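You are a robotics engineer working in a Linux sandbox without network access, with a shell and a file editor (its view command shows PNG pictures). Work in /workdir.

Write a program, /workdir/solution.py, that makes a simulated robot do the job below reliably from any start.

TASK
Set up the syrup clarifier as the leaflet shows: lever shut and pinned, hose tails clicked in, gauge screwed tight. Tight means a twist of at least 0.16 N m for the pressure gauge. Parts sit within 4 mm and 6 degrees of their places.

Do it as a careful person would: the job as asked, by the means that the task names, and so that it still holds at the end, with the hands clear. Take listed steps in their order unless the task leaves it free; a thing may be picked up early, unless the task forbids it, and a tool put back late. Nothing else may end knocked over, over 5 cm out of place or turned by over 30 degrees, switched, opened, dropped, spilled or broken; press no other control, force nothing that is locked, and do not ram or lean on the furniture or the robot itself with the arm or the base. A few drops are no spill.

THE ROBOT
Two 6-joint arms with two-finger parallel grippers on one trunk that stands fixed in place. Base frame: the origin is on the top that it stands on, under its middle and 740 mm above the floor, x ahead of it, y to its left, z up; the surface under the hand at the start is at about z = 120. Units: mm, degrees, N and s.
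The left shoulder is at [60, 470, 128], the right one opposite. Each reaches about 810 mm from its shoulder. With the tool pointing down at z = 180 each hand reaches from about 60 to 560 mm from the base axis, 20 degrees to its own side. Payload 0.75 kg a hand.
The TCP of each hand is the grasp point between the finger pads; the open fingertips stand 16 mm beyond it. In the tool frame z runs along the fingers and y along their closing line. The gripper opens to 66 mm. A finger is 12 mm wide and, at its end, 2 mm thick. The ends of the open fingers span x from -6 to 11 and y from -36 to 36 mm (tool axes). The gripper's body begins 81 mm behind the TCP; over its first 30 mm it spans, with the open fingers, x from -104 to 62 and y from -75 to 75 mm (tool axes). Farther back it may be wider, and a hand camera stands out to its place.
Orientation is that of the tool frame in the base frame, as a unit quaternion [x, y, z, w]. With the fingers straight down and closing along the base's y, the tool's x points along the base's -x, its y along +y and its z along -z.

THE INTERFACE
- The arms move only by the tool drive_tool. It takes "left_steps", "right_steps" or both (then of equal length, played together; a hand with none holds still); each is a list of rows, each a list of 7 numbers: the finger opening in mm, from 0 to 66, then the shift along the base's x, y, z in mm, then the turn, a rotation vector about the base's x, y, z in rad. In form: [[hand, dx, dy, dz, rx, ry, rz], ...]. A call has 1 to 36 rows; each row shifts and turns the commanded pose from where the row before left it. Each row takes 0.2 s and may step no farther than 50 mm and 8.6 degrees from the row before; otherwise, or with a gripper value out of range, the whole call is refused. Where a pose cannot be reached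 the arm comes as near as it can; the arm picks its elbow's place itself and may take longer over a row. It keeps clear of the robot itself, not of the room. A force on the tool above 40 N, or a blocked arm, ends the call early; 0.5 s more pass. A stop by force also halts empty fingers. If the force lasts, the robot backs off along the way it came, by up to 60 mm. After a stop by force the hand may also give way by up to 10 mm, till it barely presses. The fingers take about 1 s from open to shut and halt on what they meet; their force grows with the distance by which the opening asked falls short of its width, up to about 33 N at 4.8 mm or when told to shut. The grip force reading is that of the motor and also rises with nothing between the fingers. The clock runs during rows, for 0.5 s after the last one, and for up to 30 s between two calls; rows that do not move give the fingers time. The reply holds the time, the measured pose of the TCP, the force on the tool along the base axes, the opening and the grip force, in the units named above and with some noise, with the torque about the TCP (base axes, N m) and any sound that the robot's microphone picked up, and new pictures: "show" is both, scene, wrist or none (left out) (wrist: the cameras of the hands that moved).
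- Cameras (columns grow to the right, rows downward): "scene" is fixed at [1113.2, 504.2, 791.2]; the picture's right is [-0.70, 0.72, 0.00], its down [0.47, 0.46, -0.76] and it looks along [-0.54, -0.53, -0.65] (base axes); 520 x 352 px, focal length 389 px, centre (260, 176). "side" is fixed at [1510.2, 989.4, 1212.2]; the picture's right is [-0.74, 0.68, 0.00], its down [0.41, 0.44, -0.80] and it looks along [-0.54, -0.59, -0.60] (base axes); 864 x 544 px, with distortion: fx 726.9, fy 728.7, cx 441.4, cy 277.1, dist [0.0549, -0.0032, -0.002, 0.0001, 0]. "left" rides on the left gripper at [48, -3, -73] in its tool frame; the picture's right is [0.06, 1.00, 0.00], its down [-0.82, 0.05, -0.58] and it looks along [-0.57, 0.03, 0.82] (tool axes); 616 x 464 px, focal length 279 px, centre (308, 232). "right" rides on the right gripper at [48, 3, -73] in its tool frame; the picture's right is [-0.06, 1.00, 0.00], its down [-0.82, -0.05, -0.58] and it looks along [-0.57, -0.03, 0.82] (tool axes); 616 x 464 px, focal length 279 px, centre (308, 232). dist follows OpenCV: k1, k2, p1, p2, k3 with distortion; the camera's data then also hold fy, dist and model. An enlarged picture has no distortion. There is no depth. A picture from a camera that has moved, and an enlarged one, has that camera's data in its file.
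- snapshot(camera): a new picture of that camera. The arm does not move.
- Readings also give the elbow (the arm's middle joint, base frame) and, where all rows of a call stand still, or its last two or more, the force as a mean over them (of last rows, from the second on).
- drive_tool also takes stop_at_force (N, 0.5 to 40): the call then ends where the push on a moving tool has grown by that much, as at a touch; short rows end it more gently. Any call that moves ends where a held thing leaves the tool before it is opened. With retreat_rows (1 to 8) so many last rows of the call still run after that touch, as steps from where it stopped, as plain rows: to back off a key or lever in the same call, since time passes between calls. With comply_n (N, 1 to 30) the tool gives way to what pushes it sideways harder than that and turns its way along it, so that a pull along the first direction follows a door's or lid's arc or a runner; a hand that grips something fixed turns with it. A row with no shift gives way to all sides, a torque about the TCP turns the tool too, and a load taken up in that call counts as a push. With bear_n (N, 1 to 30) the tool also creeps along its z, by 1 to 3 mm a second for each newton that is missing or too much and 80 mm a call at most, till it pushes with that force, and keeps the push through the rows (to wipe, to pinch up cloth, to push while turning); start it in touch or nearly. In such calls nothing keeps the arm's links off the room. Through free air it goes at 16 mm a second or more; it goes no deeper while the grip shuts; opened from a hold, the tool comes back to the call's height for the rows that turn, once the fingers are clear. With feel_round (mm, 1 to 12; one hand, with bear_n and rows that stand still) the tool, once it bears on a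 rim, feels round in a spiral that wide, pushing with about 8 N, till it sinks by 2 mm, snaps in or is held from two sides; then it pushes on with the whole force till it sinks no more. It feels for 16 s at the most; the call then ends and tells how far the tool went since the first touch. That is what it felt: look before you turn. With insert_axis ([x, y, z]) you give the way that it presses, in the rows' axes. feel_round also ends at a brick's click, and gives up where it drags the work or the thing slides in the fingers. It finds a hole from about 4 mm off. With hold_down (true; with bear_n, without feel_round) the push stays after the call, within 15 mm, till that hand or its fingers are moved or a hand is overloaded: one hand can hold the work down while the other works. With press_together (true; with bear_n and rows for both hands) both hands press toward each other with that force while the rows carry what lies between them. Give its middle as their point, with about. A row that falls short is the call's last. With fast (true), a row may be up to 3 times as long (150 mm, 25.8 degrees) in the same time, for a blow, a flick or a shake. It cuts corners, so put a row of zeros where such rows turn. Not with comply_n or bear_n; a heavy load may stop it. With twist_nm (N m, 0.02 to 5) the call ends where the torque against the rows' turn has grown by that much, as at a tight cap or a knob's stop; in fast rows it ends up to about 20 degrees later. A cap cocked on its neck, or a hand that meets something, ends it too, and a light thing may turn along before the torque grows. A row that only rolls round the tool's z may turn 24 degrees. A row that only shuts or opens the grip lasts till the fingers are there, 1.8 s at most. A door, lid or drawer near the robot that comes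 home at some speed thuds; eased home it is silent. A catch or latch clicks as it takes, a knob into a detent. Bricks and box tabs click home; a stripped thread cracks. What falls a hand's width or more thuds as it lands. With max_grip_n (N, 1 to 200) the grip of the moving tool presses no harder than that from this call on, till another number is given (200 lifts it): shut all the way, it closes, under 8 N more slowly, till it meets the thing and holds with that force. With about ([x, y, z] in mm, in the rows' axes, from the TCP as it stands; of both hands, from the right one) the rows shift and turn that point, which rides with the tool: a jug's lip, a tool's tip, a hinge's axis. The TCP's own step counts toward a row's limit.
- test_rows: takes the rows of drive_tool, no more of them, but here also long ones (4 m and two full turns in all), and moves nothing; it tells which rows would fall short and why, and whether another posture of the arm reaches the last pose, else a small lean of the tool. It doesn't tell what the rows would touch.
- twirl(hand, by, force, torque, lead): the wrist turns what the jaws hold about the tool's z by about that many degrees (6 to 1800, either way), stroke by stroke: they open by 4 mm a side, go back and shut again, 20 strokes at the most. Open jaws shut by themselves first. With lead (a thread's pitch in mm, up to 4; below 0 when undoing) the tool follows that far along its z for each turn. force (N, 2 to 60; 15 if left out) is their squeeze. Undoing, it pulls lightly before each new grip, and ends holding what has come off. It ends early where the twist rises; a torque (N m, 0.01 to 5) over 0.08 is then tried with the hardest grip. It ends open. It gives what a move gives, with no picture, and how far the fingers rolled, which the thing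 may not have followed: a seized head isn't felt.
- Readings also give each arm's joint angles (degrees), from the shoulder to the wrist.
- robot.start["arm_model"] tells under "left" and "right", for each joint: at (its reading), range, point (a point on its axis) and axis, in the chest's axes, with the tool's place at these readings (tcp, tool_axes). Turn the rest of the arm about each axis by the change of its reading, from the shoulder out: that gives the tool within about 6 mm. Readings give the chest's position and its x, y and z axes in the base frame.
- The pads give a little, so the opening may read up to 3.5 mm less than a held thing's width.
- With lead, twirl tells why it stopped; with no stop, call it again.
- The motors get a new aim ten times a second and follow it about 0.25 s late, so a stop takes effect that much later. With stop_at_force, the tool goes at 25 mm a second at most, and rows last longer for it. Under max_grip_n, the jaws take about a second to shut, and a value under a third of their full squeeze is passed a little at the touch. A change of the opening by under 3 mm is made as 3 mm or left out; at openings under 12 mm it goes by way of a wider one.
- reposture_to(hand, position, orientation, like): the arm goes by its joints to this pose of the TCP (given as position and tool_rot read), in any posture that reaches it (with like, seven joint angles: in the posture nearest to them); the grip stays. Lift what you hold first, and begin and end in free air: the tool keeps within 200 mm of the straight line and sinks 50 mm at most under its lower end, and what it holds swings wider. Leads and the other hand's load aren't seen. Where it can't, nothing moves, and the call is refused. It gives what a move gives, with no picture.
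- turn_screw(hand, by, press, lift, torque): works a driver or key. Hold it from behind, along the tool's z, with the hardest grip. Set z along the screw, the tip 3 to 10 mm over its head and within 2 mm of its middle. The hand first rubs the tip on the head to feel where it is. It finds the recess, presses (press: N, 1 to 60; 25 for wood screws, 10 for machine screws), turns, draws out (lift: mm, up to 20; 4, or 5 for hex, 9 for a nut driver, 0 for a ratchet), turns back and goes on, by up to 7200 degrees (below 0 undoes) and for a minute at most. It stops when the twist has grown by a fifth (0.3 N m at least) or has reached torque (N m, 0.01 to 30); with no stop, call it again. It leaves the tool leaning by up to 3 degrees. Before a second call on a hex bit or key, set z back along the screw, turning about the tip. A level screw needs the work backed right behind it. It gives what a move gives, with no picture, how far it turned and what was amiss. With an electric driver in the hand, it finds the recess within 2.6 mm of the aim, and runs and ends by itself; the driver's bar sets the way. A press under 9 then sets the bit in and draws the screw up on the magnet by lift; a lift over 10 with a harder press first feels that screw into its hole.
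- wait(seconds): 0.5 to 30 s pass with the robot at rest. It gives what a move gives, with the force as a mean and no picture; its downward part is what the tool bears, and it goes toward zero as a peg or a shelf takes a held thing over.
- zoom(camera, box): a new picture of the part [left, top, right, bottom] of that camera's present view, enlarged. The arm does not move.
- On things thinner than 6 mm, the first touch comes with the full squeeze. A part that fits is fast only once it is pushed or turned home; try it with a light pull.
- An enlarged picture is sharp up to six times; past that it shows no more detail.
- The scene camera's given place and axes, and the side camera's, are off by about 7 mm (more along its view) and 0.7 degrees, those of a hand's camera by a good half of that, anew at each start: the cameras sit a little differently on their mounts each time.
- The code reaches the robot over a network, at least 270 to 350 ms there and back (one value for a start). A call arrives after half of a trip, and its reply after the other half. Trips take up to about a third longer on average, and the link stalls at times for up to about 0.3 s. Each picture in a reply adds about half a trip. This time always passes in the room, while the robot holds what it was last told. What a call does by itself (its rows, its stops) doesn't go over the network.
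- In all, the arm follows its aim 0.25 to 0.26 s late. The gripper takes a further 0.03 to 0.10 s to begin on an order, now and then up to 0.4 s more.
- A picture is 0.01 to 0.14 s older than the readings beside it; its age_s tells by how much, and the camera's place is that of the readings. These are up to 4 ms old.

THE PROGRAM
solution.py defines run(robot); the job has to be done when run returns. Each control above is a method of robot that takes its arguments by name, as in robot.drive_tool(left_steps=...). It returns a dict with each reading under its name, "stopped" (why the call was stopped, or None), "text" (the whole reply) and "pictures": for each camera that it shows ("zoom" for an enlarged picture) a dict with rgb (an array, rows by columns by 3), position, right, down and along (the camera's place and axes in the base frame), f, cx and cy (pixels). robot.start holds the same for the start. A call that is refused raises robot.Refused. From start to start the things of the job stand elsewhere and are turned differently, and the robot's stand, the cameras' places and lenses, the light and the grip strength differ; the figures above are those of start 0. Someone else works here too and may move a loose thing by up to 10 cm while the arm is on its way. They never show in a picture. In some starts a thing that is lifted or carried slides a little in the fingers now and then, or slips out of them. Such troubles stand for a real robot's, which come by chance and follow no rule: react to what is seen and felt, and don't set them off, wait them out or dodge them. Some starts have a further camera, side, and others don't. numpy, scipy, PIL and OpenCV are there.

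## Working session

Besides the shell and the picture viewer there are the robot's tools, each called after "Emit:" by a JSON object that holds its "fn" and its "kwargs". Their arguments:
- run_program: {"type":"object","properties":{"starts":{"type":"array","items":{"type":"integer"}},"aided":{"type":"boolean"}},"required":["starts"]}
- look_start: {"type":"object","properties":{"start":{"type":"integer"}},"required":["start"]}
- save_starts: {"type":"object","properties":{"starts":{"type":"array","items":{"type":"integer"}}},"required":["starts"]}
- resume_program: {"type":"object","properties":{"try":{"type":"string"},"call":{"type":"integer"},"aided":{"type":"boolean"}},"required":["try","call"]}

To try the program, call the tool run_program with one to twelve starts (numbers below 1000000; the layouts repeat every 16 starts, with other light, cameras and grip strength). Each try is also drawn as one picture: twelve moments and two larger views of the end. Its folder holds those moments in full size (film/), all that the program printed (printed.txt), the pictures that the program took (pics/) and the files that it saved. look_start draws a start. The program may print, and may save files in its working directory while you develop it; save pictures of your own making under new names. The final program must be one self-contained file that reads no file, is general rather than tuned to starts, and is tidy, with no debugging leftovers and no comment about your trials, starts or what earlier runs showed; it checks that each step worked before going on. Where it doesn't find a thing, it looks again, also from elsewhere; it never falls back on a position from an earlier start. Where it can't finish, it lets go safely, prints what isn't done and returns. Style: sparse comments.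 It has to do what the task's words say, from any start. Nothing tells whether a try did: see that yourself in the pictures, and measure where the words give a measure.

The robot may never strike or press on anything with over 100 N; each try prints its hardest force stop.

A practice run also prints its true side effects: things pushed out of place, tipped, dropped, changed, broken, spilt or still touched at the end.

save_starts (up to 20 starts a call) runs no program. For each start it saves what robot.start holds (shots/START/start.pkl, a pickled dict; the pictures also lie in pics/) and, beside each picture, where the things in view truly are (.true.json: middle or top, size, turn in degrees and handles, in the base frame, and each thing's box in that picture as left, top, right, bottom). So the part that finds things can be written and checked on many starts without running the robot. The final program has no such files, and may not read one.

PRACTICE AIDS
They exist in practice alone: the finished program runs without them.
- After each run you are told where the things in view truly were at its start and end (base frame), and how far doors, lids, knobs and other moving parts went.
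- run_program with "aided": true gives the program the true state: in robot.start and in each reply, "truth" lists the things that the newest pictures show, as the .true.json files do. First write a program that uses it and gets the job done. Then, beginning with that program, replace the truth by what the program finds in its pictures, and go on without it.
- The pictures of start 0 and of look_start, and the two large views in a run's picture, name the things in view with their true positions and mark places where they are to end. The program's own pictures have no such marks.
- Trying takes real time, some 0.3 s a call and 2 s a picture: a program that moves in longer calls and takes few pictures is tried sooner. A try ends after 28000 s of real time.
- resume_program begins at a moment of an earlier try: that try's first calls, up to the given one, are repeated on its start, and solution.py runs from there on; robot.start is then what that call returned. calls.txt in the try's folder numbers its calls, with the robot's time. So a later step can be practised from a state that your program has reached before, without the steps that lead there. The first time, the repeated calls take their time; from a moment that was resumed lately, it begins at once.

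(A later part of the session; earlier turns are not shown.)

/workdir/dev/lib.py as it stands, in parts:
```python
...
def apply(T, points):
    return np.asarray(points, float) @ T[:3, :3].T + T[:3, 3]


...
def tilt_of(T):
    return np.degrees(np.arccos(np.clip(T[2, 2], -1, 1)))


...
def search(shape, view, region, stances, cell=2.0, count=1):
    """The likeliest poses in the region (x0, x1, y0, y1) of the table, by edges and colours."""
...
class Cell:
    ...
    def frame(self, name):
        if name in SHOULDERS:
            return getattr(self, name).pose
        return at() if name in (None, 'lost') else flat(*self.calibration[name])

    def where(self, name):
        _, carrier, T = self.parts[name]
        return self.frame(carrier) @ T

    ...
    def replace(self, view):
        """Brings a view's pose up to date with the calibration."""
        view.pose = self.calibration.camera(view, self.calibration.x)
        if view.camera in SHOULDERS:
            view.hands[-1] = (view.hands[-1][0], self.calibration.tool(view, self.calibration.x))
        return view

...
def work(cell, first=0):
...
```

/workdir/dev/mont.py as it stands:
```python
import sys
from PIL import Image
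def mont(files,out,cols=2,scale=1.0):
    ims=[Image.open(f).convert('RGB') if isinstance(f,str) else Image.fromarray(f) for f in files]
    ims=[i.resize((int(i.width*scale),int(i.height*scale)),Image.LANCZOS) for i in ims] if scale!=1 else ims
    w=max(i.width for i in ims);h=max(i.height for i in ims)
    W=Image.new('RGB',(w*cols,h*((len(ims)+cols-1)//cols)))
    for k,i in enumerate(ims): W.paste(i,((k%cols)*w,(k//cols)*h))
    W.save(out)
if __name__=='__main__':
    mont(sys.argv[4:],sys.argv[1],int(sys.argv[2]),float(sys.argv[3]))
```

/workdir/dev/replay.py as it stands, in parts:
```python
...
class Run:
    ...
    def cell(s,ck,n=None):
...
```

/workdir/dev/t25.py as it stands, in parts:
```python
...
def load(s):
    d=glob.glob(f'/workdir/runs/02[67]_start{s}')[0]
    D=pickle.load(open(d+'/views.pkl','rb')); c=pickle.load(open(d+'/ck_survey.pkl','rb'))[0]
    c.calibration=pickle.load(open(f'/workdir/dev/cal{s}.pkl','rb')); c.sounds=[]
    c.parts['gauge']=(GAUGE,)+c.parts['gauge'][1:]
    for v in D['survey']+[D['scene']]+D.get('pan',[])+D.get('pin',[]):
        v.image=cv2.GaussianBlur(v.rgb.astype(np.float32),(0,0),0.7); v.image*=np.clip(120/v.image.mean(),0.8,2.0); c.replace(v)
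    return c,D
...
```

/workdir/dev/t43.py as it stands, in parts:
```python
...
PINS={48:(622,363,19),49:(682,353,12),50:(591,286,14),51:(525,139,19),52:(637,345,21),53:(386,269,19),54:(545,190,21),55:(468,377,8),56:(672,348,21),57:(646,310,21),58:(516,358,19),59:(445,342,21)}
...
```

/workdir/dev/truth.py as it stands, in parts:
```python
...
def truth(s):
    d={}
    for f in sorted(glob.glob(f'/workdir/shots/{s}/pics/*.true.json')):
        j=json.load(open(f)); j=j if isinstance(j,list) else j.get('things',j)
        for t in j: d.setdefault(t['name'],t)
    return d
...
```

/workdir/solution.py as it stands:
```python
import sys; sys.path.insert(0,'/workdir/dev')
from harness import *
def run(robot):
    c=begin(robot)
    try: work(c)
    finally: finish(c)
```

```bash
cd /workdir; cat src/k_plugs.py src/m_job.py src/z_trace.py; cat dev/harness.py dev/replay.py dev/show.py dev/lg.py dev/build.py
```

```text
# ---------------------------------------------------------------- pin, tails and gauge


def round_grips(height, depth, tilts, spins=range(0, 360, 10), best=25):
    """Grips across a part's axis, with the fingers' ends so deep beyond it."""
    return [(abs(tilt - best) / 100 + roll / 900, at(z=height) @ leaning(spin, tilt, roll) @ at(-3.5, 0, depth - 16))
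            for tilt in tilts for spin in spins for roll in (0, 180)]


def holds_on(name, tilts, best):
    """The ways to hold a small part, best first: grips, thickness and spare opening."""
    if name == 'gauge':
        return [(round_grips(DIAL + 3, 9, tilts, (0, 180), best), 20, 10), (round_grips(DIAL, 6, tilts, (90, 270), best), 41.8, 10)]
    thick = 16.2 if name == 'pin' else 19
    return [(round_grips(8.5, depth, tilts, best=best), thick, spare) for depth, spare in ((4, 10), (2, 6))]


def seat_routes(cell, mouth):
    """For a grip, the ways of the part down into a mouth on the press, turned to suit the left arm."""
    S = cell.frame('press') @ mouth

    def routes(G):
        for aside in range(-45, 46, 15):
            Y = S @ rz(cell.left.radial(S[:3, 3]) + aside - bearing((S @ G)[:3, 2]))
            yield abs(aside) / 120, [at(z=45) @ Y, Y]
    return routes


def sight(cell, name, seat):
    """Looks at a part and its seat with both hands' cameras. Gives the seat's pose as the left hand sees it."""
    P, shape, others, views, presses = cell.frame('press'), cell.whole('press'), cell.things('press'), [], []
    middle = (apply(P @ seat, (0, 0, -8)) + apply(cell.where(name), cell.parts[name][0].middle)) / 2
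    for camera in SHOULDERS:
        view, spread = cell.picture(camera, middle, 60), spread_of(1.5, 1.5, 1.5, 0.15, 0.15, 0.15)
        U, _, share = fit(shape, P, [view], spread, others, (12, 8, 5, 3, 2.5))
        if share < 0.5:
            U, _, share = best_fit(shape, [U] + align(shape, P, view, 4 * spread, others), [view], 4 * spread, others)
        trace('   seat', camera, share, untwist(inv(P) @ U))
        if share > 0.35:
            presses.append(U)
            shift = presses[0] @ inv(U)
            view.pose, view.hands = shift @ view.pose, [(hand, shift @ T) for hand, T in view.hands]
            views.append(view)
    if not views:
        raise Trouble('the press is not where it was')
    try:
        expect(cell, name, views, spread_of(2, 2, 2, 3, 3, 3))
    finally:
        for view in views:
            shot(f'{name}{cell.robot.n}{view.camera}', view, cell.things(), 1)
    return presses[0] @ seat


def lower_into(cell, name, seat):
    """Brings the part in the left hand down into its seat. Gives the seat's pose as that hand sees it."""
    arm, length = cell.left, -cell.parts[name][0].low[2]
    above = lambda S, z: tool_for(cell, name, S @ at(z=length + z))
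    cell.travel(arm, above(cell.frame('press') @ seat, 25))
    cell.look('right', 'press')
    for _ in range(3):
        arm.move(above(cell.frame('press') @ seat, 9), 5)
        S = sight(cell, name, seat)
        for height in (4, 2.5, 2, 2, 2):
            arm.move(above(S, height), 3)
            arm.settle(above(S, height), apply(cell.parts[name][2], (0, 0, -length)), within=0.5, tries=3)
            S = sight(cell, name, seat)
            tip = apply(inv(S) @ cell.where(name), (0, 0, -length))
            trace('  tip', tip, tilt_of(inv(S) @ cell.where(name)))
            if norm(tip[:2]) < 0.6 and height < 4:
                break
        short = lower(cell, arm, [S @ at(z=max(0, length - 14) - 2)], 3)
        if short < 7:
            return S
        arm.trim = np.zeros(6)
    raise Trouble(f'the {name} does not go into its seat')


def press_home(cell, name, S, forces):
    """Pushes the part down its seat, ever harder. Gives whether it clicked."""
    arm, cell.sounds = cell.left, []
    arm.move(tool_for(cell, name, S), 2)
    trim = arm.trim.copy()
    for force in forces:
        arm.trim = trim + arm.lead(np.array([0, 0, -force]), cell.parts[name][2][:3, 3])
        stopped = cell.drive({arm: [arm.aim] * 2})
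        trace('  push', force, untwist(inv(S) @ cell.where(name)), arm.force, cell.sounds)
        if stopped or cell.sounds:
            break
    return bool(cell.sounds)


def watch_seat(cell, G, seat):
    T = cell.frame('press') @ seat
    across = rz(cell.left.radial(T[:3, 3]) + 90)[:3, 0] - (0, 0, 0.6)
    avoid = [(cell.hand(30), at(z=z) @ T @ G) for z in (0, 40, 80)]
    cell.watch(cell.right, apply(T, [(0, 0, 0), (0, 0, 10), (0, 0, 20)]), 220, across, avoid)


def roll_out(cell, name):
    """Two fingertips on top of a part that lies against something draw it a little way into the open."""
    arm, X, radius = cell.left, cell.where(name), cell.parts[name][0].high[0]
    middle, across = apply(X, head_of(cell.parts[name][0])[1]), rz(bearing(X[:3, 2]) + 90)[:3, 0]
    room = lambda v: min(shape.distance(apply(inv(T), [middle + v]))[0] for shape, T in cell.things(name))
    shift = at(*max((8 * across, -8 * across), key=room))
    grips = round_grips(head_of(cell.parts[name][0])[1][2], -0.67 * radius, range(40, 141, 10), best=90)
    found = plan(cell, arm, name, [(cost + 6 * (X @ G)[2, 2], G) for cost, G in grips], lambda G: [(0, [shift @ X])], 1.5 * radius, 0.5)
    if not found:
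        raise Trouble(f'the left hand finds no grip on the {name}')
    T = approach(cell, arm, name, found[0], 1.5 * radius)
    for goal in (at(z=-2.5) @ T, at(z=-2.5) @ shift @ T, at(z=5) @ shift @ T):
        arm.move(goal, 2)
        trace('   roll', arm.pose[:3, 3] - T[:3, 3], arm.force)
    arm.move(shift @ T @ at(z=-45))
    cell.put(name, None, shift @ X)


def lying_places(cell, name):
    """Routes that lay a small part down near the left arm, its tip pointing away from it, best first."""
    spins = (90, 270) if name == 'gauge' else range(0, 360, 15)
    stances = [rz(yaw) @ at(z=cell.parts[name][0].high[1]) @ ry(-90) @ rz(spin) for yaw in (-30, 0, 30) for spin in spins]

    def cost(Y):
        return abs(norm(Y[:2, 3] - SHOULDERS['left'][:2]) - 480) / 200 + max(0, 160 - norm(Y[:3, 3] - cell.where('pan')[:3, 3])) / 100

    return sorted(((cost(route[-1]), route) for route in resting_places(cell, name, stances)), key=lambda r: r[0])[:144]


def stage_small(cell, name):
    """Lays a small part down where it is easy to take; one that is too hemmed in is only given more room."""
    routes = lying_places(cell, name)
    if not any(set_aside(cell, name, grips, routes, *sizes) for grips, *sizes in holds_on(name, range(40, 141, 10), 90)):
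        roll_out(cell, name)


def choose_plug(cell, name, mouth):
    """A grip in which the part can go straight into its seat, with that seat, the thickness and the spare opening; or None."""
    for grips, thick, spare in holds_on(name, range(10, 81, 10), 25)[:None if name == 'gauge' else 1]:
        found = plan(cell, cell.left, name, grips, seat_routes(cell, mouth), thick + spare, 0.5)
        if found:
            return found[0], inv(cell.frame('press')) @ found[1][-1], thick, spare
    return None


def plug(cell, name, mouth):
    """Takes a part and lowers it into its seat. Gives the seat on the press and its pose as the left hand sees it."""
    cell.park(cell.right)
    for _ in range(5):
        if cell.parts[name][1] not in ('tray', 'press'):
            seek(cell, name)
        if cell.parts[name][1] == 'tray' and not choose_plug(cell, name, mouth):
            bring_press(cell, REACH_FOR_PLUGS, PLUG_YAWS)
        found = choose_plug(cell, name, mouth)
        if found:
            G, seat, thick, spare = found
            watch_seat(cell, G, seat)
            take(cell, cell.left, name, G, thick, spare)
            return seat, lower_into(cell, name, seat)
        stage_small(cell, name)
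    raise Trouble(f'the left hand finds no grip on the {name}')


def release(cell, name, seat, proud):
    """Lets go of a seated part, and makes sure that it stands no more than so proud."""
    cell.relax(cell.left)
    let_go(cell, cell.left, cell.left.width + 13, 'press', cell.frame('press') @ seat)
    X = inv(sight(cell, name, seat)) @ cell.where(name)
    trace('seated', name, untwist(X))
    cell.put(name, 'press', cell.frame('press') @ seat @ X)
    if X[2, 3] > proud or norm(X[:2, 3]) > 3 or tilt_of(X) > 6:
        raise Trouble(f'the {name} is not home')
    cell.put(name, 'press', cell.frame('press') @ seat @ at(z=max(0, X[2, 3])) @ rz(yaw_of(X)))


def fit_pin(cell):
    seat, S = plug(cell, 'pin', at(*apply(cell.parts['lever'][2], (36.2, 0, 139))))
    lower(cell, cell.left, [S], 3)
    press_home(cell, 'pin', S, (4, 8))
    release(cell, 'pin', seat, 1.5)


def fit_tail(cell, colour):
    seat, S = plug(cell, colour, at(*SOCKETS[colour], 142))
    clicked = press_home(cell, colour, S, range(6, 42, 5))
    trace('clicked', clicked)
    release(cell, colour, seat, 1.5 if clicked else 0.5)


def fit_gauge(cell):
    seat, S = plug(cell, 'gauge', at(*PORT, 139.7))
    press_home(cell, 'gauge', S, (3, 6))
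    release(cell, 'gauge', seat, 4)


def choose_sweep(cell):
    """The right hand's poses on the gauge, by their azimuth on the press, with the range through which it can turn clockwise."""
    obstacles, azimuths, options = cell.obstacles(cell.right, 'gauge'), np.arange(360, -360, -10), []
    for tilt, roll in itertools.product(range(10, 56, 5), (0, 180)):
        def pose(a, tilt=tilt, roll=roll):
            return cell.frame('press') @ at(*PORT, 140.7 + DIAL) @ leaning(a, tilt, roll) @ at(z=-2)

        efforts = np.array([max(strain('right', pose(a) @ at(z=z)) for z in (0, -40)) for a in azimuths[:36]] * 2)
        options += [(efforts[i:i + 10].max() + tilt / 60, pose, azimuths[i]) for i in range(36) if efforts[i:i + 10].max() < 1]
    for _, pose, first in sorted(options, key=lambda o: o[0]):
        if all(cell.room(cell.right, pose(a), obstacles, 58, 4) > 3 for a in range(first, first - 91, -15)):
            return pose, first, first - 90
    raise Trouble('the right hand finds no grip on the gauge')


def stroke(cell, pose, azimuth, end):
    """Shuts on the gauge, turns it on clockwise and opens. Gives whether it has come up tight."""
    arm, torque, tight = cell.right, 0, False
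    felt = lambda: azimuth + yaw_of(arm.pose @ inv(pose(azimuth)))
    if arm.grip(0) < 15:
        arm.grip(58)
        raise Trouble('the fingers missed the gauge')
    start = felt()
    while azimuth > end and not tight:
        way = np.linspace(azimuth, max(end, azimuth - (1.5 if torque > 0.18 else 15)), 4)[1:]
        stopped = cell.drive({arm: [inverse('right', pose(a)) for a in way]})
        azimuth, torque = way[-1], cell.readings['right_moment'][2]
        tight = torque > 0.42 and felt() - azimuth > 1
        trace('   turn', azimuth, felt(), np.array(cell.readings['right_moment']), arm.force, arm.width, cell.sounds)
        if stopped:
            break
    cell.put('gauge', 'press', cell.where('gauge') @ rz(felt() - start))
    if torque > 0.18:
        cell.relax(arm)
    arm.grip(58)
    return tight


def tighten_gauge(cell):
    arm, tight = cell.right, False
    cell.park(cell.left)
    pose, first, end = choose_sweep(cell)
    square = lambda: first - (first + 5 - yaw_of(cell.parts['gauge'][2])) % 90 + 5
    for _ in range(8):
        cell.travel(arm, pose(square()) @ at(z=-45), 58)
        expect(cell, 'gauge', [cell.look('right', 'press')], spread_of(0.5, 0.5, 1.5, 1, 1, 5))
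        X = cell.parts['gauge'][2]
        trace('gauge', untwist(inv(at(*PORT, 139.7)) @ X), tight)
        if tight and X[2, 3] < 139.7 + 1.3:
            return cell.park(arm)
        cell.put('gauge', 'press', cell.frame('press') @ at(*PORT, X[2, 3]) @ rz(yaw_of(X)))
        arm.move(pose(square()), 7)
        arm.settle(pose(square()), (0, 0, 0), within=1.0, tries=2)
        for turn_no in range(4):
            if turn_no:
                cell.drive({arm: [inverse('right', pose(a)) for a in np.linspace(end, square(), 13)[1:]]})
            tight = stroke(cell, pose, square(), end)
            if tight:
                break
        let_go(cell, arm, 58)
    raise Trouble('the gauge does not come up tight')


# ---------------------------------------------------------------- the job


def clear_table(cell):
    """Finds the pin so as not to knock it away, and takes the pan out of the press's way."""
    if cell.parts['pin'][1] == 'lost':
        with contextlib.suppress(Trouble):
            seek(cell, 'pin')
    stage_pan(cell)


def place_press(cell):
    way = press_way(cell, best_place(cell, REACH_FOR_STACK, STACK_YAWS))
    lane = Shape([box(-110, 190, -100, 90, -30, 150), box(-20, 170, -270, -100, -30, 150)], 10)
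    for _ in range(3):
        if cell.parts['pin'][1] is None and any(lane.distance(apply(inv(press_at(*p)) @ cell.where('pin'), [(0, 0, 0)])) < 20 for p in way[::3]):
            seek(cell, 'pin')
            stage_small(cell, 'pin')
    cell.park(cell.left)
    bring_press(cell, REACH_FOR_STACK, STACK_YAWS)


def put_down(cell, arm):
    """Gets rid of what the hand holds: a plate goes back into the rack, other parts onto the free table."""
    name = arm.load
    if arm is cell.right:
        slot = cell.frame('rack') @ rack_slot(int(name[-1]))
        routes, carrier = [[at(z=125) @ slot, slot]], 'rack'
    else:
        routes, carrier = [route for _, route in (pan_places(cell) if name == 'pan' else lying_places(cell, name))], None
    obstacles = cell.obstacles(arm)

    def trouble(route):
        T = tool_for(cell, name, route[-1])
        return max(0.5, strain(arm.side, T)) - min(0, clearance(cell.hand(arm.width + 8), T, obstacles, 1))

    above, Y = min(routes, key=trouble)
    cell.travel(arm, tool_for(cell, name, above))
    lower(cell, arm, [at(z=-1) @ Y], 8)
    let_go(cell, arm, arm.width + 10, carrier, Y)


def withdraw(cell):
    """Frees both hands and takes them out of the way."""
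    arms = sorted((cell.left, cell.right), key=lambda arm: bool(arm.load))
    for arm in arms:
        with contextlib.suppress(Trouble, cell.robot.Refused):
            cell.relax(arm)
            if arm.load:
                arm.move(at(z=max(30, 265 - cell.where(arm.load)[2, 3]) if arm is cell.right else 35) @ arm.pose)
                put_down(cell, arm)
            elif cell.room(arm, arm.pose, cell.obstacles(arm), arm.width) < 15:
                let_go(cell, arm, min(66, arm.width + 10))
        with contextlib.suppress(Trouble, cell.robot.Refused):
            cell.park(arm)


STEPS = [('finding the press, the rack and the tray', Cell.survey, 3),
         ('clearing the table', clear_table, 5),
         ('bringing the press within reach', place_press, 4),
         ('sliding the drip pan in', slide_pan, 6),
         ('hanging the plates', stack_plates, 8),
         ('shutting the lever', shut_lever, 3),
         ('pinning the lever', fit_pin, 6),
         ('clicking the red tail in', lambda cell: fit_tail(cell, 'red'), 6),
         ('clicking the blue tail in', lambda cell: fit_tail(cell, 'blue'), 6),
         ('setting the gauge in', fit_gauge, 6),
         ('screwing the gauge tight', tighten_gauge, 3)]


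def attempt(cell, what, step, tries):
    for again in range(tries):
        try:
            for name in REGIONS if again and step is not Cell.survey else ():
                cell.relocate(name)
            step(cell)
            return True
        except Exception as trouble:
            print(f'While {what}: {trouble}.')
            trace('TROUBLE', what, repr(trouble), cell.robot.n, '' if isinstance(trouble, Trouble) else __import__('traceback').format_exc())
            withdraw(cell)
    return False


def work(cell, first=0):
    for i, (what, step, tries) in list(enumerate(STEPS))[first:]:
        if not attempt(cell, what, step, tries):
            print('Not done:', '; '.join(what for what, _, _ in STEPS[i:]))
            return
        trace('DONE', i, what, cell.robot.n, cell.readings['t'])
        CHECKPOINT[0](cell, str(i))
    withdraw(cell)


TRACE = [None]
CHECKPOINT = [None]


def trace(*items):
    with np.printoptions(suppress=True, precision=2, linewidth=200):
        print(*(round(i, 2) if isinstance(i, float) else i for i in items), file=TRACE[0] or open('trace.txt', 'a'))


def shot(name, view, items, k=1.5):
    im = cv2.resize(view.rgb, None, fx=k, fy=k, interpolation=cv2.INTER_CUBIC)
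    for j, (m, T) in enumerate(items):
        i, u, n = view.outline(m, T, items[:j] + items[j + 1:])
        for a, b in zip(u, n):
            a = (a + .5) * k - .5
            t = np.array([b[1], -b[0]]) * 0.8
            cv2.line(im, tuple(((a - t) * 16).astype(int)), tuple(((a + t) * 16).astype(int)), (255, 0, 255), 1, cv2.LINE_AA, 4)
    cv2.imwrite(name.replace(' ', '_') + '.png', im[..., ::-1])
import pickle, copy, traceback, time, os
import lib
from lib import *
class Spy:
    """Counts calls, logs them, and remembers the last truth."""
    def __init__(s,robot,n=0):
        s._r=robot; s.start=robot.start; s.Refused=robot.Refused; s.n=n; s.log=[]; s.cell=None; s.truth={}; s.verbose=False; s.pics=[]
    def __getattr__(s,name):
        f=getattr(s._r,name)
        def g(**k):
            r=f(**k); s.n+=1
            for t in r.get('truth',[]) or []: s.truth[t['name']]=t
            c=s.cell
            if r.get('stopped') or s.verbose: trace('   call',s.n,name,{a:b for a,b in k.items() if 'steps' not in a},r['text'][:600].replace('\n',' | ') if s.verbose else r['stopped'])
            for l in r['text'].split('\n'):
                if (':' not in l and name not in('zoom','snapshot')) or 'sound' in l or 'heard' in l or 'slip' in l or 'slid' in l: trace('   call',s.n,'SAYS',l)
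            if c and 't' in r:
                s.log.append(dict(n=s.n,name=name,k={a:b for a,b in k.items() if 'steps' not in a},sides=[h for h in SHOULDERS if h+'_steps' in k],r={a:b for a,b in r.items() if a not in('pictures','truth')},
                   **{h:dict(cmd=getattr(c,h).command.copy(),play=getattr(c,h).play.copy(),aim=getattr(c,h).aim.copy(),trim=getattr(c,h).trim.copy()) for h in SHOULDERS}))
            return r
        return g
def save(cell,name):
    r=cell.robot; sh=cell.shapes; cell.robot=None; cell.shapes={}
    pickle.dump((cell,r.n,r.start),open(f'ck_{name}.pkl','wb')); cell.robot=r; cell.shapes=sh
    trace('CHECKPOINT',name,'call',r.n,'t',cell.readings['t'])
def begin(robot,path=None,cls=None):
    cls=cls or getattr(lib,'Job',Cell)
    if path:
        cell,n,start=pickle.load(open(path,'rb')); spy=Spy(robot,n); spy.start=start; cell.robot=spy; cell.__class__=cls; cell.sounds=[]
        for a in (cell.left,cell.right): a.adrift=getattr(a,'adrift',False); a.held=getattr(a,'held',0)
        for k,(sh,c,T) in cell.parts.items():
            new={'press':PRESS,'rack':RACK,'tray':TRAY,'lever':LEVER,'gauge':GAUGE,'leaflet':LEAFLET,'pin':PIN,'pan':getattr(lib,'PAN',None),**TAILS}.get(k) or PLATES[k.split()[0]]
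            cell.parts[k]=(new,c,T)
    else:
        spy=Spy(robot); cell=cls(spy)
    spy.cell=cell; lib.CHECKPOINT[0]=save
    old=cell.picture
    return cell
def finish(cell):
    pickle.dump(cell.robot.log,open('log.pkl','wb'))
def overlay(view,items,k=2,col=(255,0,255)):
    im=cv2.resize(view.rgb,None,fx=k,fy=k,interpolation=cv2.INTER_CUBIC)
    for j,(m,T) in enumerate(items):
        i,u,n=view.outline(m,T,items[:j]+items[j+1:])
        for a,b in zip(u,n):
            a=(a+.5)*k-.5; t=np.array([b[1],-b[0]])*1.2
            cv2.line(im,tuple(((a-t)*16).astype(int)),tuple(((a+t)*16).astype(int)),col,1,cv2.LINE_AA,4)
    return im
def shot(name,view,items,k=1.5):
    cv2.imwrite(name+'.png',overlay(view,items,k)[...,::-1])
from truth import *
import io
from PIL import Image
class Run:
    def __init__(s,name):
        s.d=f'/workdir/runs/{name}'; s.log=pickle.load(open(s.d+'/log.pkl','rb'))
        files=[f for f in sorted(glob.glob(s.d+'/pics/*.png'),key=lambda f:int(os.path.basename(f).split('_')[0])) if '/000_' not in f]
        ns=[int(l.split()[0]) for l in open(s.d+'/calls.txt') if l.split()[-1] in('snapshot','zoom')]
        s.pics={n:[(os.path.basename(f)[:-4].split('_')[1],f)] for n,f in zip(ns[-len(files):],files)}
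    def before(s,n,k): return [m for m in sorted(s.pics) if m<=n][-k:]
    def cell(s,ck,n=None):
        c,k,start=pickle.load(open(f'{s.d}/ck_{ck}.pkl','rb'))
        class R: pass
        R.start=start; R.n=k; R.Refused=KeyError; c.robot=R
        for key,(sh,ca,T) in c.parts.items():
            new={'press':PRESS,'rack':RACK,'tray':TRAY,'lever':LEVER,'gauge':GAUGE,'leaflet':LEAFLET,'pin':PIN,'pan':PAN,**TAILS}.get(key) or PLATES[key.split()[0]]
            c.parts[key]=(new,ca,T)
        if n: s.at(c,n)
        return c
    def at(s,c,n):
        e=[e for e in s.log if e['n']<=n][-1]; c.readings.update(e['r']); c.robot.n=n
        for h in SHOULDERS:
            a=getattr(c,h); a.aim=e[h]['aim']; a.opening=a.width
    def view(s,c,n,camera=None):
        s.at(c,n); k,f=s.pics[n][0]; j=json.load(open(f[:-4]+'.json'))
        pic=dict(j); pic['rgb']=np.array(Image.open(f).convert('RGB'))
        if k=='zoom':
            k=min(('scene','left','right'),key=lambda h: norm(np.array(j['position'])-(c.scene.given[:3,3] if h=='scene' else read_pose(c.readings,h)[:3,3])))
        v=View(k,pic); arm=getattr(c,k) if k in SHOULDERS else None
        v.pose=c.calibration.camera(v,c.calibration.x)
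        v.hands=[(c.hand(a.width),a.pose) for a in (c.left,c.right) if a is not arm]
        if arm: v.hands.append((Shape(c.hand(arm.width).pieces[5:],20),c.calibration.tool(v,c.calibration.x)))
        v.n=n
        return v
from replay import *
# show.py run out cols scale n1 n2 ...
r=Run(sys.argv[1]); ims=[]; w=int(616*float(sys.argv[3])); h=int(464*float(sys.argv[3])); cols=int(sys.argv[2])
ns=[]
for a in sys.argv[4:]:
    if '-' in a: x,y=map(int,a.split('-')); ns+=[n for n in sorted(r.pics) if x<=n<=y]
    else: ns.append(int(a))
for n in ns:
    im=cv2.imread(r.pics[n][0][1]); im=cv2.resize(im,(w,int(w*im.shape[0]/im.shape[1])),interpolation=cv2.INTER_AREA); im=np.pad(im,((0,max(0,h-len(im))),(0,0),(0,0)))[:h].copy()
    cv2.putText(im,str(n),(5,22),0,0.7,(0,255,255),2); ims.append(im)
while len(ims)%cols: ims.append(ims[0]*0)
cv2.imwrite('/workdir/pics/a.png',np.vstack([np.hstack(ims[i:i+cols]) for i in range(0,len(ims),cols)])); print(ns)
from replay import *
r=Run(sys.argv[1]); h=sys.argv[2]; a,b=map(int,sys.argv[3:5])
for e in r.log:
    if a<=e['n']<=b:
        x=e['r']; q=inverse(h,read_pose(x,h)); qc=inverse(h,e[h]['cmd'])
        print(e['n'],x['t'],e['sides'],np.array(x[h+'_position']),'cmd-pos',(e[h]['cmd'][:3,3]-x[h+'_position']).round(1),'dq',(qc-q).round(2),'F',np.array(x[h+'_ft_force']),x[h+'_width'],x.get('heard') or '',(x.get('stopped') or '')[:30])
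import glob
s=''.join(open(f).read() for f in sorted(glob.glob('/workdir/src/*.py')))
open('/workdir/dev/lib.py','w').write(s.rstrip()+'\n')
```

```bash
cd /workdir; ls; cp -r src src_035; cat dev/t43.py; cat dev/t45.py; cat dev/truth.py; ls shots
```

```text
dev
notes_starts.txt
pics
runs
shots
solution.py
src
start0
from replay import *
import re
PINS={48:(622,363,19),49:(682,353,12),50:(591,286,14),51:(525,139,19),52:(637,345,21),53:(386,269,19),54:(545,190,21),55:(468,377,8),56:(672,348,21),57:(646,310,21),58:(516,358,19),59:(445,342,21)}
if __name__=='__main__':
  for s in map(int,sys.argv[1:]):
    r=Run(f'035_start{s}'); n0=pickle.load(open(r.d+'/ck_0.pkl','rb'))[1]
    c=r.cell(0); ns=[m for m in sorted(r.pics) if m>n0][:3]; views=[r.view(c,n) for n in ns]
    ims=[]
    for v in views:
        im=cv2.resize(v.rgb,(500,int(500*v.size[1]/v.size[0]))).copy(); u=v.project(np.array(PINS[s],float))*500/v.size[0]
        cv2.circle(im,tuple(u.astype(int)),22,(255,0,255),1); ims.append(np.pad(im,((0,380-len(im)),(0,0),(0,0))))
    cv2.imwrite(f'/workdir/pics/w{s}.png',np.hstack(ims)[...,::-1])
from t43 import *
S=pickle.load(open('/tmp/pinseta.pkl','rb'))+pickle.load(open('/tmp/pinsetb.pkl','rb'))
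def feats(U,views,others):
    piece=[p for p in PIN.pieces if p.colour][-1]; cs=np.r_[piece.low,piece.high]; m=cs.mean(0); o=[]
    for v in views:
        P=apply(U,m+0.55*(cs-m)); ok=v.shows(P,others)
        if ok.sum()<10: o.append('   hidden          '); continue
        col=cv2.remap(v.image,v.project(P[ok])[None].astype(np.float32),None,cv2.INTER_LINEAR)[0]
        u=v.project(apply(U,m)); r=v.f/norm(apply(U,m)-v.pose[:3,3])*15
        a=np.arange(24)*np.pi/12; ring=cv2.remap(v.image,(u+r*np.c_[np.cos(a),np.sin(a)])[None].astype(np.float32),None,cv2.INTER_LINEAR,borderMode=cv2.BORDER_REPLICATE)[0]
        med=np.median(col,0)
        o.append(f'{med[0]:3.0f} {med[1]:3.0f} {med[2]:3.0f} r{np.percentile(ring[:,1],30)/med[1]:4.1f} c{colour_score(col,"black").mean():.2f}')
    return o
seen=set()
for s,n,U,share,views,others in sorted(S,key=lambda e:-e[3]):
    p=apply(U,PIN.middle); key=(s,n,tuple((p/6).round()))
    if key in seen or share<0.33: continue
    seen.add(key)
    print(s,n,f'{share:.2f}',p.round(),'TRUE' if norm(p-PINS[s])<22 else '    ',*feats(U,views,others),sep=' | ')
import sys,json,glob; sys.path.insert(0,'/workdir/dev')
from harness import *
from mont import mont
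lib.TRACE[0]=sys.stdout
np.set_printoptions(suppress=True,precision=2,linewidth=200)
def truth(s):
    d={}
    for f in sorted(glob.glob(f'/workdir/shots/{s}/pics/*.true.json')):
        j=json.load(open(f)); j=j if isinstance(j,list) else j.get('things',j)
        for t in j: d.setdefault(t['name'],t)
    return d
def start(s): return pickle.load(open(f'/workdir/shots/{s}/start.pkl','rb'))
if __name__=='__main__':
    for s in range(16):
        d=truth(s); print(s,{k:(v['centre'],v.get('yaw')) for k,v in d.items() if 'clarifier' in k or 'tray' in k or 'stand' in k}); 
    print(sorted({k for s in range(16) for k in truth(s)}))
    print(truth(5)['clarifier leaflet'],truth(5)['lock pin'],truth(5)['syrup clarifier'])
def offline(s,cls=Cell):
    L=pickle.load(open('/workdir/dev/layouts.pkl','rb'))[s]
    class R: pass
    R.start=start(s); c=cls(R)
    for k in REGIONS: c.calibration.loosen(k,0,0,L[k])
    c.parts['leaflet']=(LEAFLET,None,L['leaflet'])
    for a in (c.left,c.right):
        T=PARKED[a.side]; c.readings[a.side+'_position']=T[:3,3]; c.readings[a.side+'_tool_rot']=Rotation.from_matrix(T[:3,:3]).as_quat(); a.halt()
    return c
0
1
10
11
12
13
14
15
16
17
18
2
20
26
29
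3
31
4
45
5
6
7
8
9
```

```bash
cd /workdir; cat > dev/final.py <<'E'
"""Builds the self-contained solution from src, without the development aids."""
import ast, glob, sys, re
s=''.join(open(f).read() for f in sorted(glob.glob('/workdir/src/*.py')) if 'z_trace' not in f)
lines=s.split('\n'); drop=set()
def dev(n):
    if isinstance(n,ast.Expr) and isinstance(n.value,ast.Call):
        f=n.value.func
        return (isinstance(f,ast.Name) and f.id in('trace','shot')) or (isinstance(f,ast.Subscript) and getattr(f.value,'id','')=='CHECKPOINT')
    if isinstance(n,(ast.For,ast.If)) and not n.orelse: return all(dev(b) for b in n.body)
    return False
for n in ast.walk(ast.parse(s)):
    if isinstance(n,ast.stmt) and dev(n): drop|=set(range(n.lineno-1,n.end_lineno))
out='\n'.join(l for i,l in enumerate(lines) if i not in drop and not l.endswith('# dev')).rstrip()+'\n'
out=out.replace('def work(cell, first=0):','def work(cell):').replace('list(enumerate(STEPS))[first:]','enumerate(STEPS)')
ast.parse(out)
assert not re.search(r'\b(trace|shot|CHECKPOINT|truth)\b|robot\.n\b|__import__',out), re.findall(r'.*\b(?:trace|shot|CHECKPOINT|truth)\b.*',out)
open(sys.argv[1] if len(sys.argv)>1 else '/workdir/solution.py','w').write(out); print(len(out.split('\n')),'lines')
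E
cat > /tmp/t.py <<'E'
from t43 import *
for s in range(48,60):
    r=Run(f'035_start{s}'); c=r.cell(0)
    print(s,apply(inv(c.frame('tray')),PINS[s]).round(), end=' ')
    try:
        c=r.cell(1); print(c.parts['pin'][1], apply(inv(c.frame('tray'))@c.where('pin'),PIN.middle).round(), round(tilt_of(c.where('pin'))))
    except Exception as e: print(e)
for s in range(16):
    d=truth(s); L=pickle.load(open('/workdir/dev/layouts.pkl','rb'))[s]
    print(s, apply(inv(L['tray']),d['lock pin']['centre']).round() if 'lock pin' in d else None, {k:v for k,v in d.get('lock pin',{}).items() if k not in('name','centre','box')}, [ (apply(inv(L['tray']),v['centre']).round(), v.get('size')) for k,v in d.items() if 'pan' in k])
E
cd dev; python3 /tmp/t.py 2>&1 | head -5; cp /tmp/t.py t46.py; python3 t46.py
```

```text
Traceback (most recent call last):
  File "/tmp/t.py", line 1, in <module>
    from t43 import *
ModuleNotFoundError: No module named 't43'
48 [ 39. -40.  19.] lost [-479.  460.   -3.] 0
49 [  -5. -124.   12.] None [-141.   73.   16.] 72
50 [-40. -99.  14.] None [ -39. -110.   14.] 112
51 [-115.   14.   19.] None [-114.   13.   20.] 91
52 [ 47. -68.  21.] None [-196.   24.   14.] 112
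53 [-107.   58.   19.] None [-110.   55.   18.] 91
54 [-149.  -34.   21.] None [-156.  -35.   21.] 1
55 [64. 35.  8.] None [49. 34.  8.] 89
56 [  49. -120.   21.] None [  44. -107.   21.] 0
57 [ -29. -112.   21.] None [ -34. -114.   22.] 1
58 [44. 52. 19.] None [44. 54. 19.] 90
59 [  3. 115.  21.] None [ -0. 114.  21.] 0
0 [ 40. -43.  19.] {'size': [16.0, 16.0, 42.0], 'yaw': -98.0, 'tilt': 90, 'foot_top_z': [10.0, 28.0]} [(array([-131.,   35.,   31.]), [67.0, 153.0, 40.0])]
1 [   3. -124.   12.] {'size': [16.0, 16.0, 42.0], 'yaw': 33.0, 'tilt': 102, 'foot_top_z': [-2.0, 25.0]} [(array([-105.,   24.,   31.]), [67.0, 153.0, 40.0])]
2 [ -40. -113.   14.] {'size': [16.0, 16.0, 42.0], 'yaw': 81.0, 'tilt': 111, 'foot_top_z': [-3.0, 30.0]} [(array([-85.,  16.,  31.]), [67.0, 153.0, 40.0])]
3 [-114.   10.   19.] {'size': [16.0, 16.0, 42.0], 'yaw': 118.0, 'tilt': 90, 'foot_top_z': [9.0, 28.0]} [(array([-134., -117.,   31.]), [67.0, 153.0, 40.0])]
4 [ 42. -73.  21.] {'size': [16.0, 16.0, 42.0], 'yaw': -139.0, 'tilt': 0, 'foot_top_z': [0.0, 42.0]} [(array([-141.,   58.,   31.]), [67.0, 153.0, 40.0])]
5 [-113.   58.   19.] {'size': [16.0, 16.0, 42.0], 'yaw': 163.0, 'tilt': 90, 'foot_top_z': [9.0, 28.0]} [(array([-144., -117.,   30.]), [67.0, 153.0, 40.0])]
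6 [-157.  -36.   21.] {'size': [16.0, 16.0, 42.0], 'yaw': -4.0, 'tilt': 0, 'foot_top_z': [0.0, 42.0]} [(array([-70.,  57.,  31.]), [67.0, 153.0, 40.0])]
7 [66. 35.  8.] {'size': [16.0, 16.0, 42.0], 'yaw': -82.0, 'tilt': 90, 'foot_top_z': [-3.0, 19.0]} [(array([-157.,  -28.,   29.]), [67.0, 153.0, 40.0])]
8 [  45. -118.   21.] {'size': [16.0, 16.0, 42.0], 'yaw': -37.0, 'tilt': 0, 'foot_top_z': [0.0, 42.0]} [(array([-163.,  -80.,   29.]), [67.0, 153.0, 40.0])]
9 [ -24. -110.   21.] {'size': [16.0, 16.0, 42.0], 'yaw': -103.0, 'tilt': 0, 'foot_top_z': [0.0, 42.0]} [(array([-138.,   33.,   31.]), [67.0, 153.0, 40.0])]
10 [43. 50. 19.] {'size': [16.0, 16.0, 42.0], 'yaw': 27.0, 'tilt': 90, 'foot_top_z': [9.0, 28.0]} [(array([-96.,  -5.,  31.]), [67.0, 153.0, 40.0])]
11 [ -0. 109.  21.] {'size': [16.0, 16.0, 42.0], 'yaw': -86.0, 'tilt': 0, 'foot_top_z': [0.0, 42.0]} [(array([-158.,  -63.,   29.]), [67.0, 153.0, 40.0])]
12 [-153.  -83.   21.] {'size': [16.0, 16.0, 42.0], 'yaw': -143.0, 'tilt': 0, 'foot_top_z': [0.0, 42.0]} [(array([-94.,   3.,  31.]), [67.0, 153.0, 40.0])]
13 [ -51. -117.    8.] {'size': [16.0, 16.0, 42.0], 'yaw': 170.0, 'tilt': 90, 'foot_top_z': [-2.0, 17.0]} [(array([-157.,  -69.,   29.]), [67.0, 153.0, 40.0])]
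14 [-158.   52.   21.] {'size': [16.0, 16.0, 42.0], 'yaw': -105.0, 'tilt': 0, 'foot_top_z': [0.0, 42.0]} [(array([-104.,   -0.,   31.]), [67.0, 153.0, 40.0])]
15 [33. 17. 19.] {'size': [16.0, 16.0, 42.0], 'yaw': 114.0, 'tilt': 90, 'foot_top_z': [8.0, 30.0]} [(array([-148., -114.,   30.]), [67.0, 153.0, 40.0])]
```

```bash
cd /workdir/dev; python3 t43.py 48 49 50 52 && python3 mont.py ../pics/a.png 1 1 ../pics/w48.png ../pics/w49.png ../pics/w50.png ../pics/w52.png; ls /tmp/pinset*; cat t44.py
```

```text
/tmp/pinseta.pkl
/tmp/pinsetb.pkl
from t43 import *
out=[]
for s in map(int,sys.argv[2:]):
    r=Run(f'035_start{s}'); txt=open(r.d+'/trace.txt').read()
    done={int(m[0]):int(m[1]) for m in re.findall(r'CHECKPOINT (\d+) call (\d+)',txt)}
    for f in sorted(glob.glob(r.d+'/seekpin*.png')):
        n=int(re.findall(r'seekpin(\d+)',f)[0]); ck=max(k for k,v in done.items() if v<n)
        c=r.cell(ck); c.put('pin','lost'); lib.TRACE[0]=io.StringIO()
        views=[r.view(c,m) for m in r.before(n,2)]
        # where the two views aim
        A=sum(np.eye(3)-np.outer(d,d) for d in [ (v.pose[:3,:3]@np.r_[(v.size/2-v.centre)/v.f,1])/norm(np.r_[(v.size/2-v.centre)/v.f,1]) for v in views])
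        gs=guess_small(c,'pin',views)
        for T in gs[:3]:
            U,share=resolve_small(c,'pin',T,views)
            out.append((s,n,U,share,views,c.things('pin')))
            print(s,n,round(share,2),apply(U,PIN.middle).round(),PINS[s],flush=True)
pickle.dump(out,open(f'/tmp/pinset{sys.argv[1]}.pkl','wb'))
```

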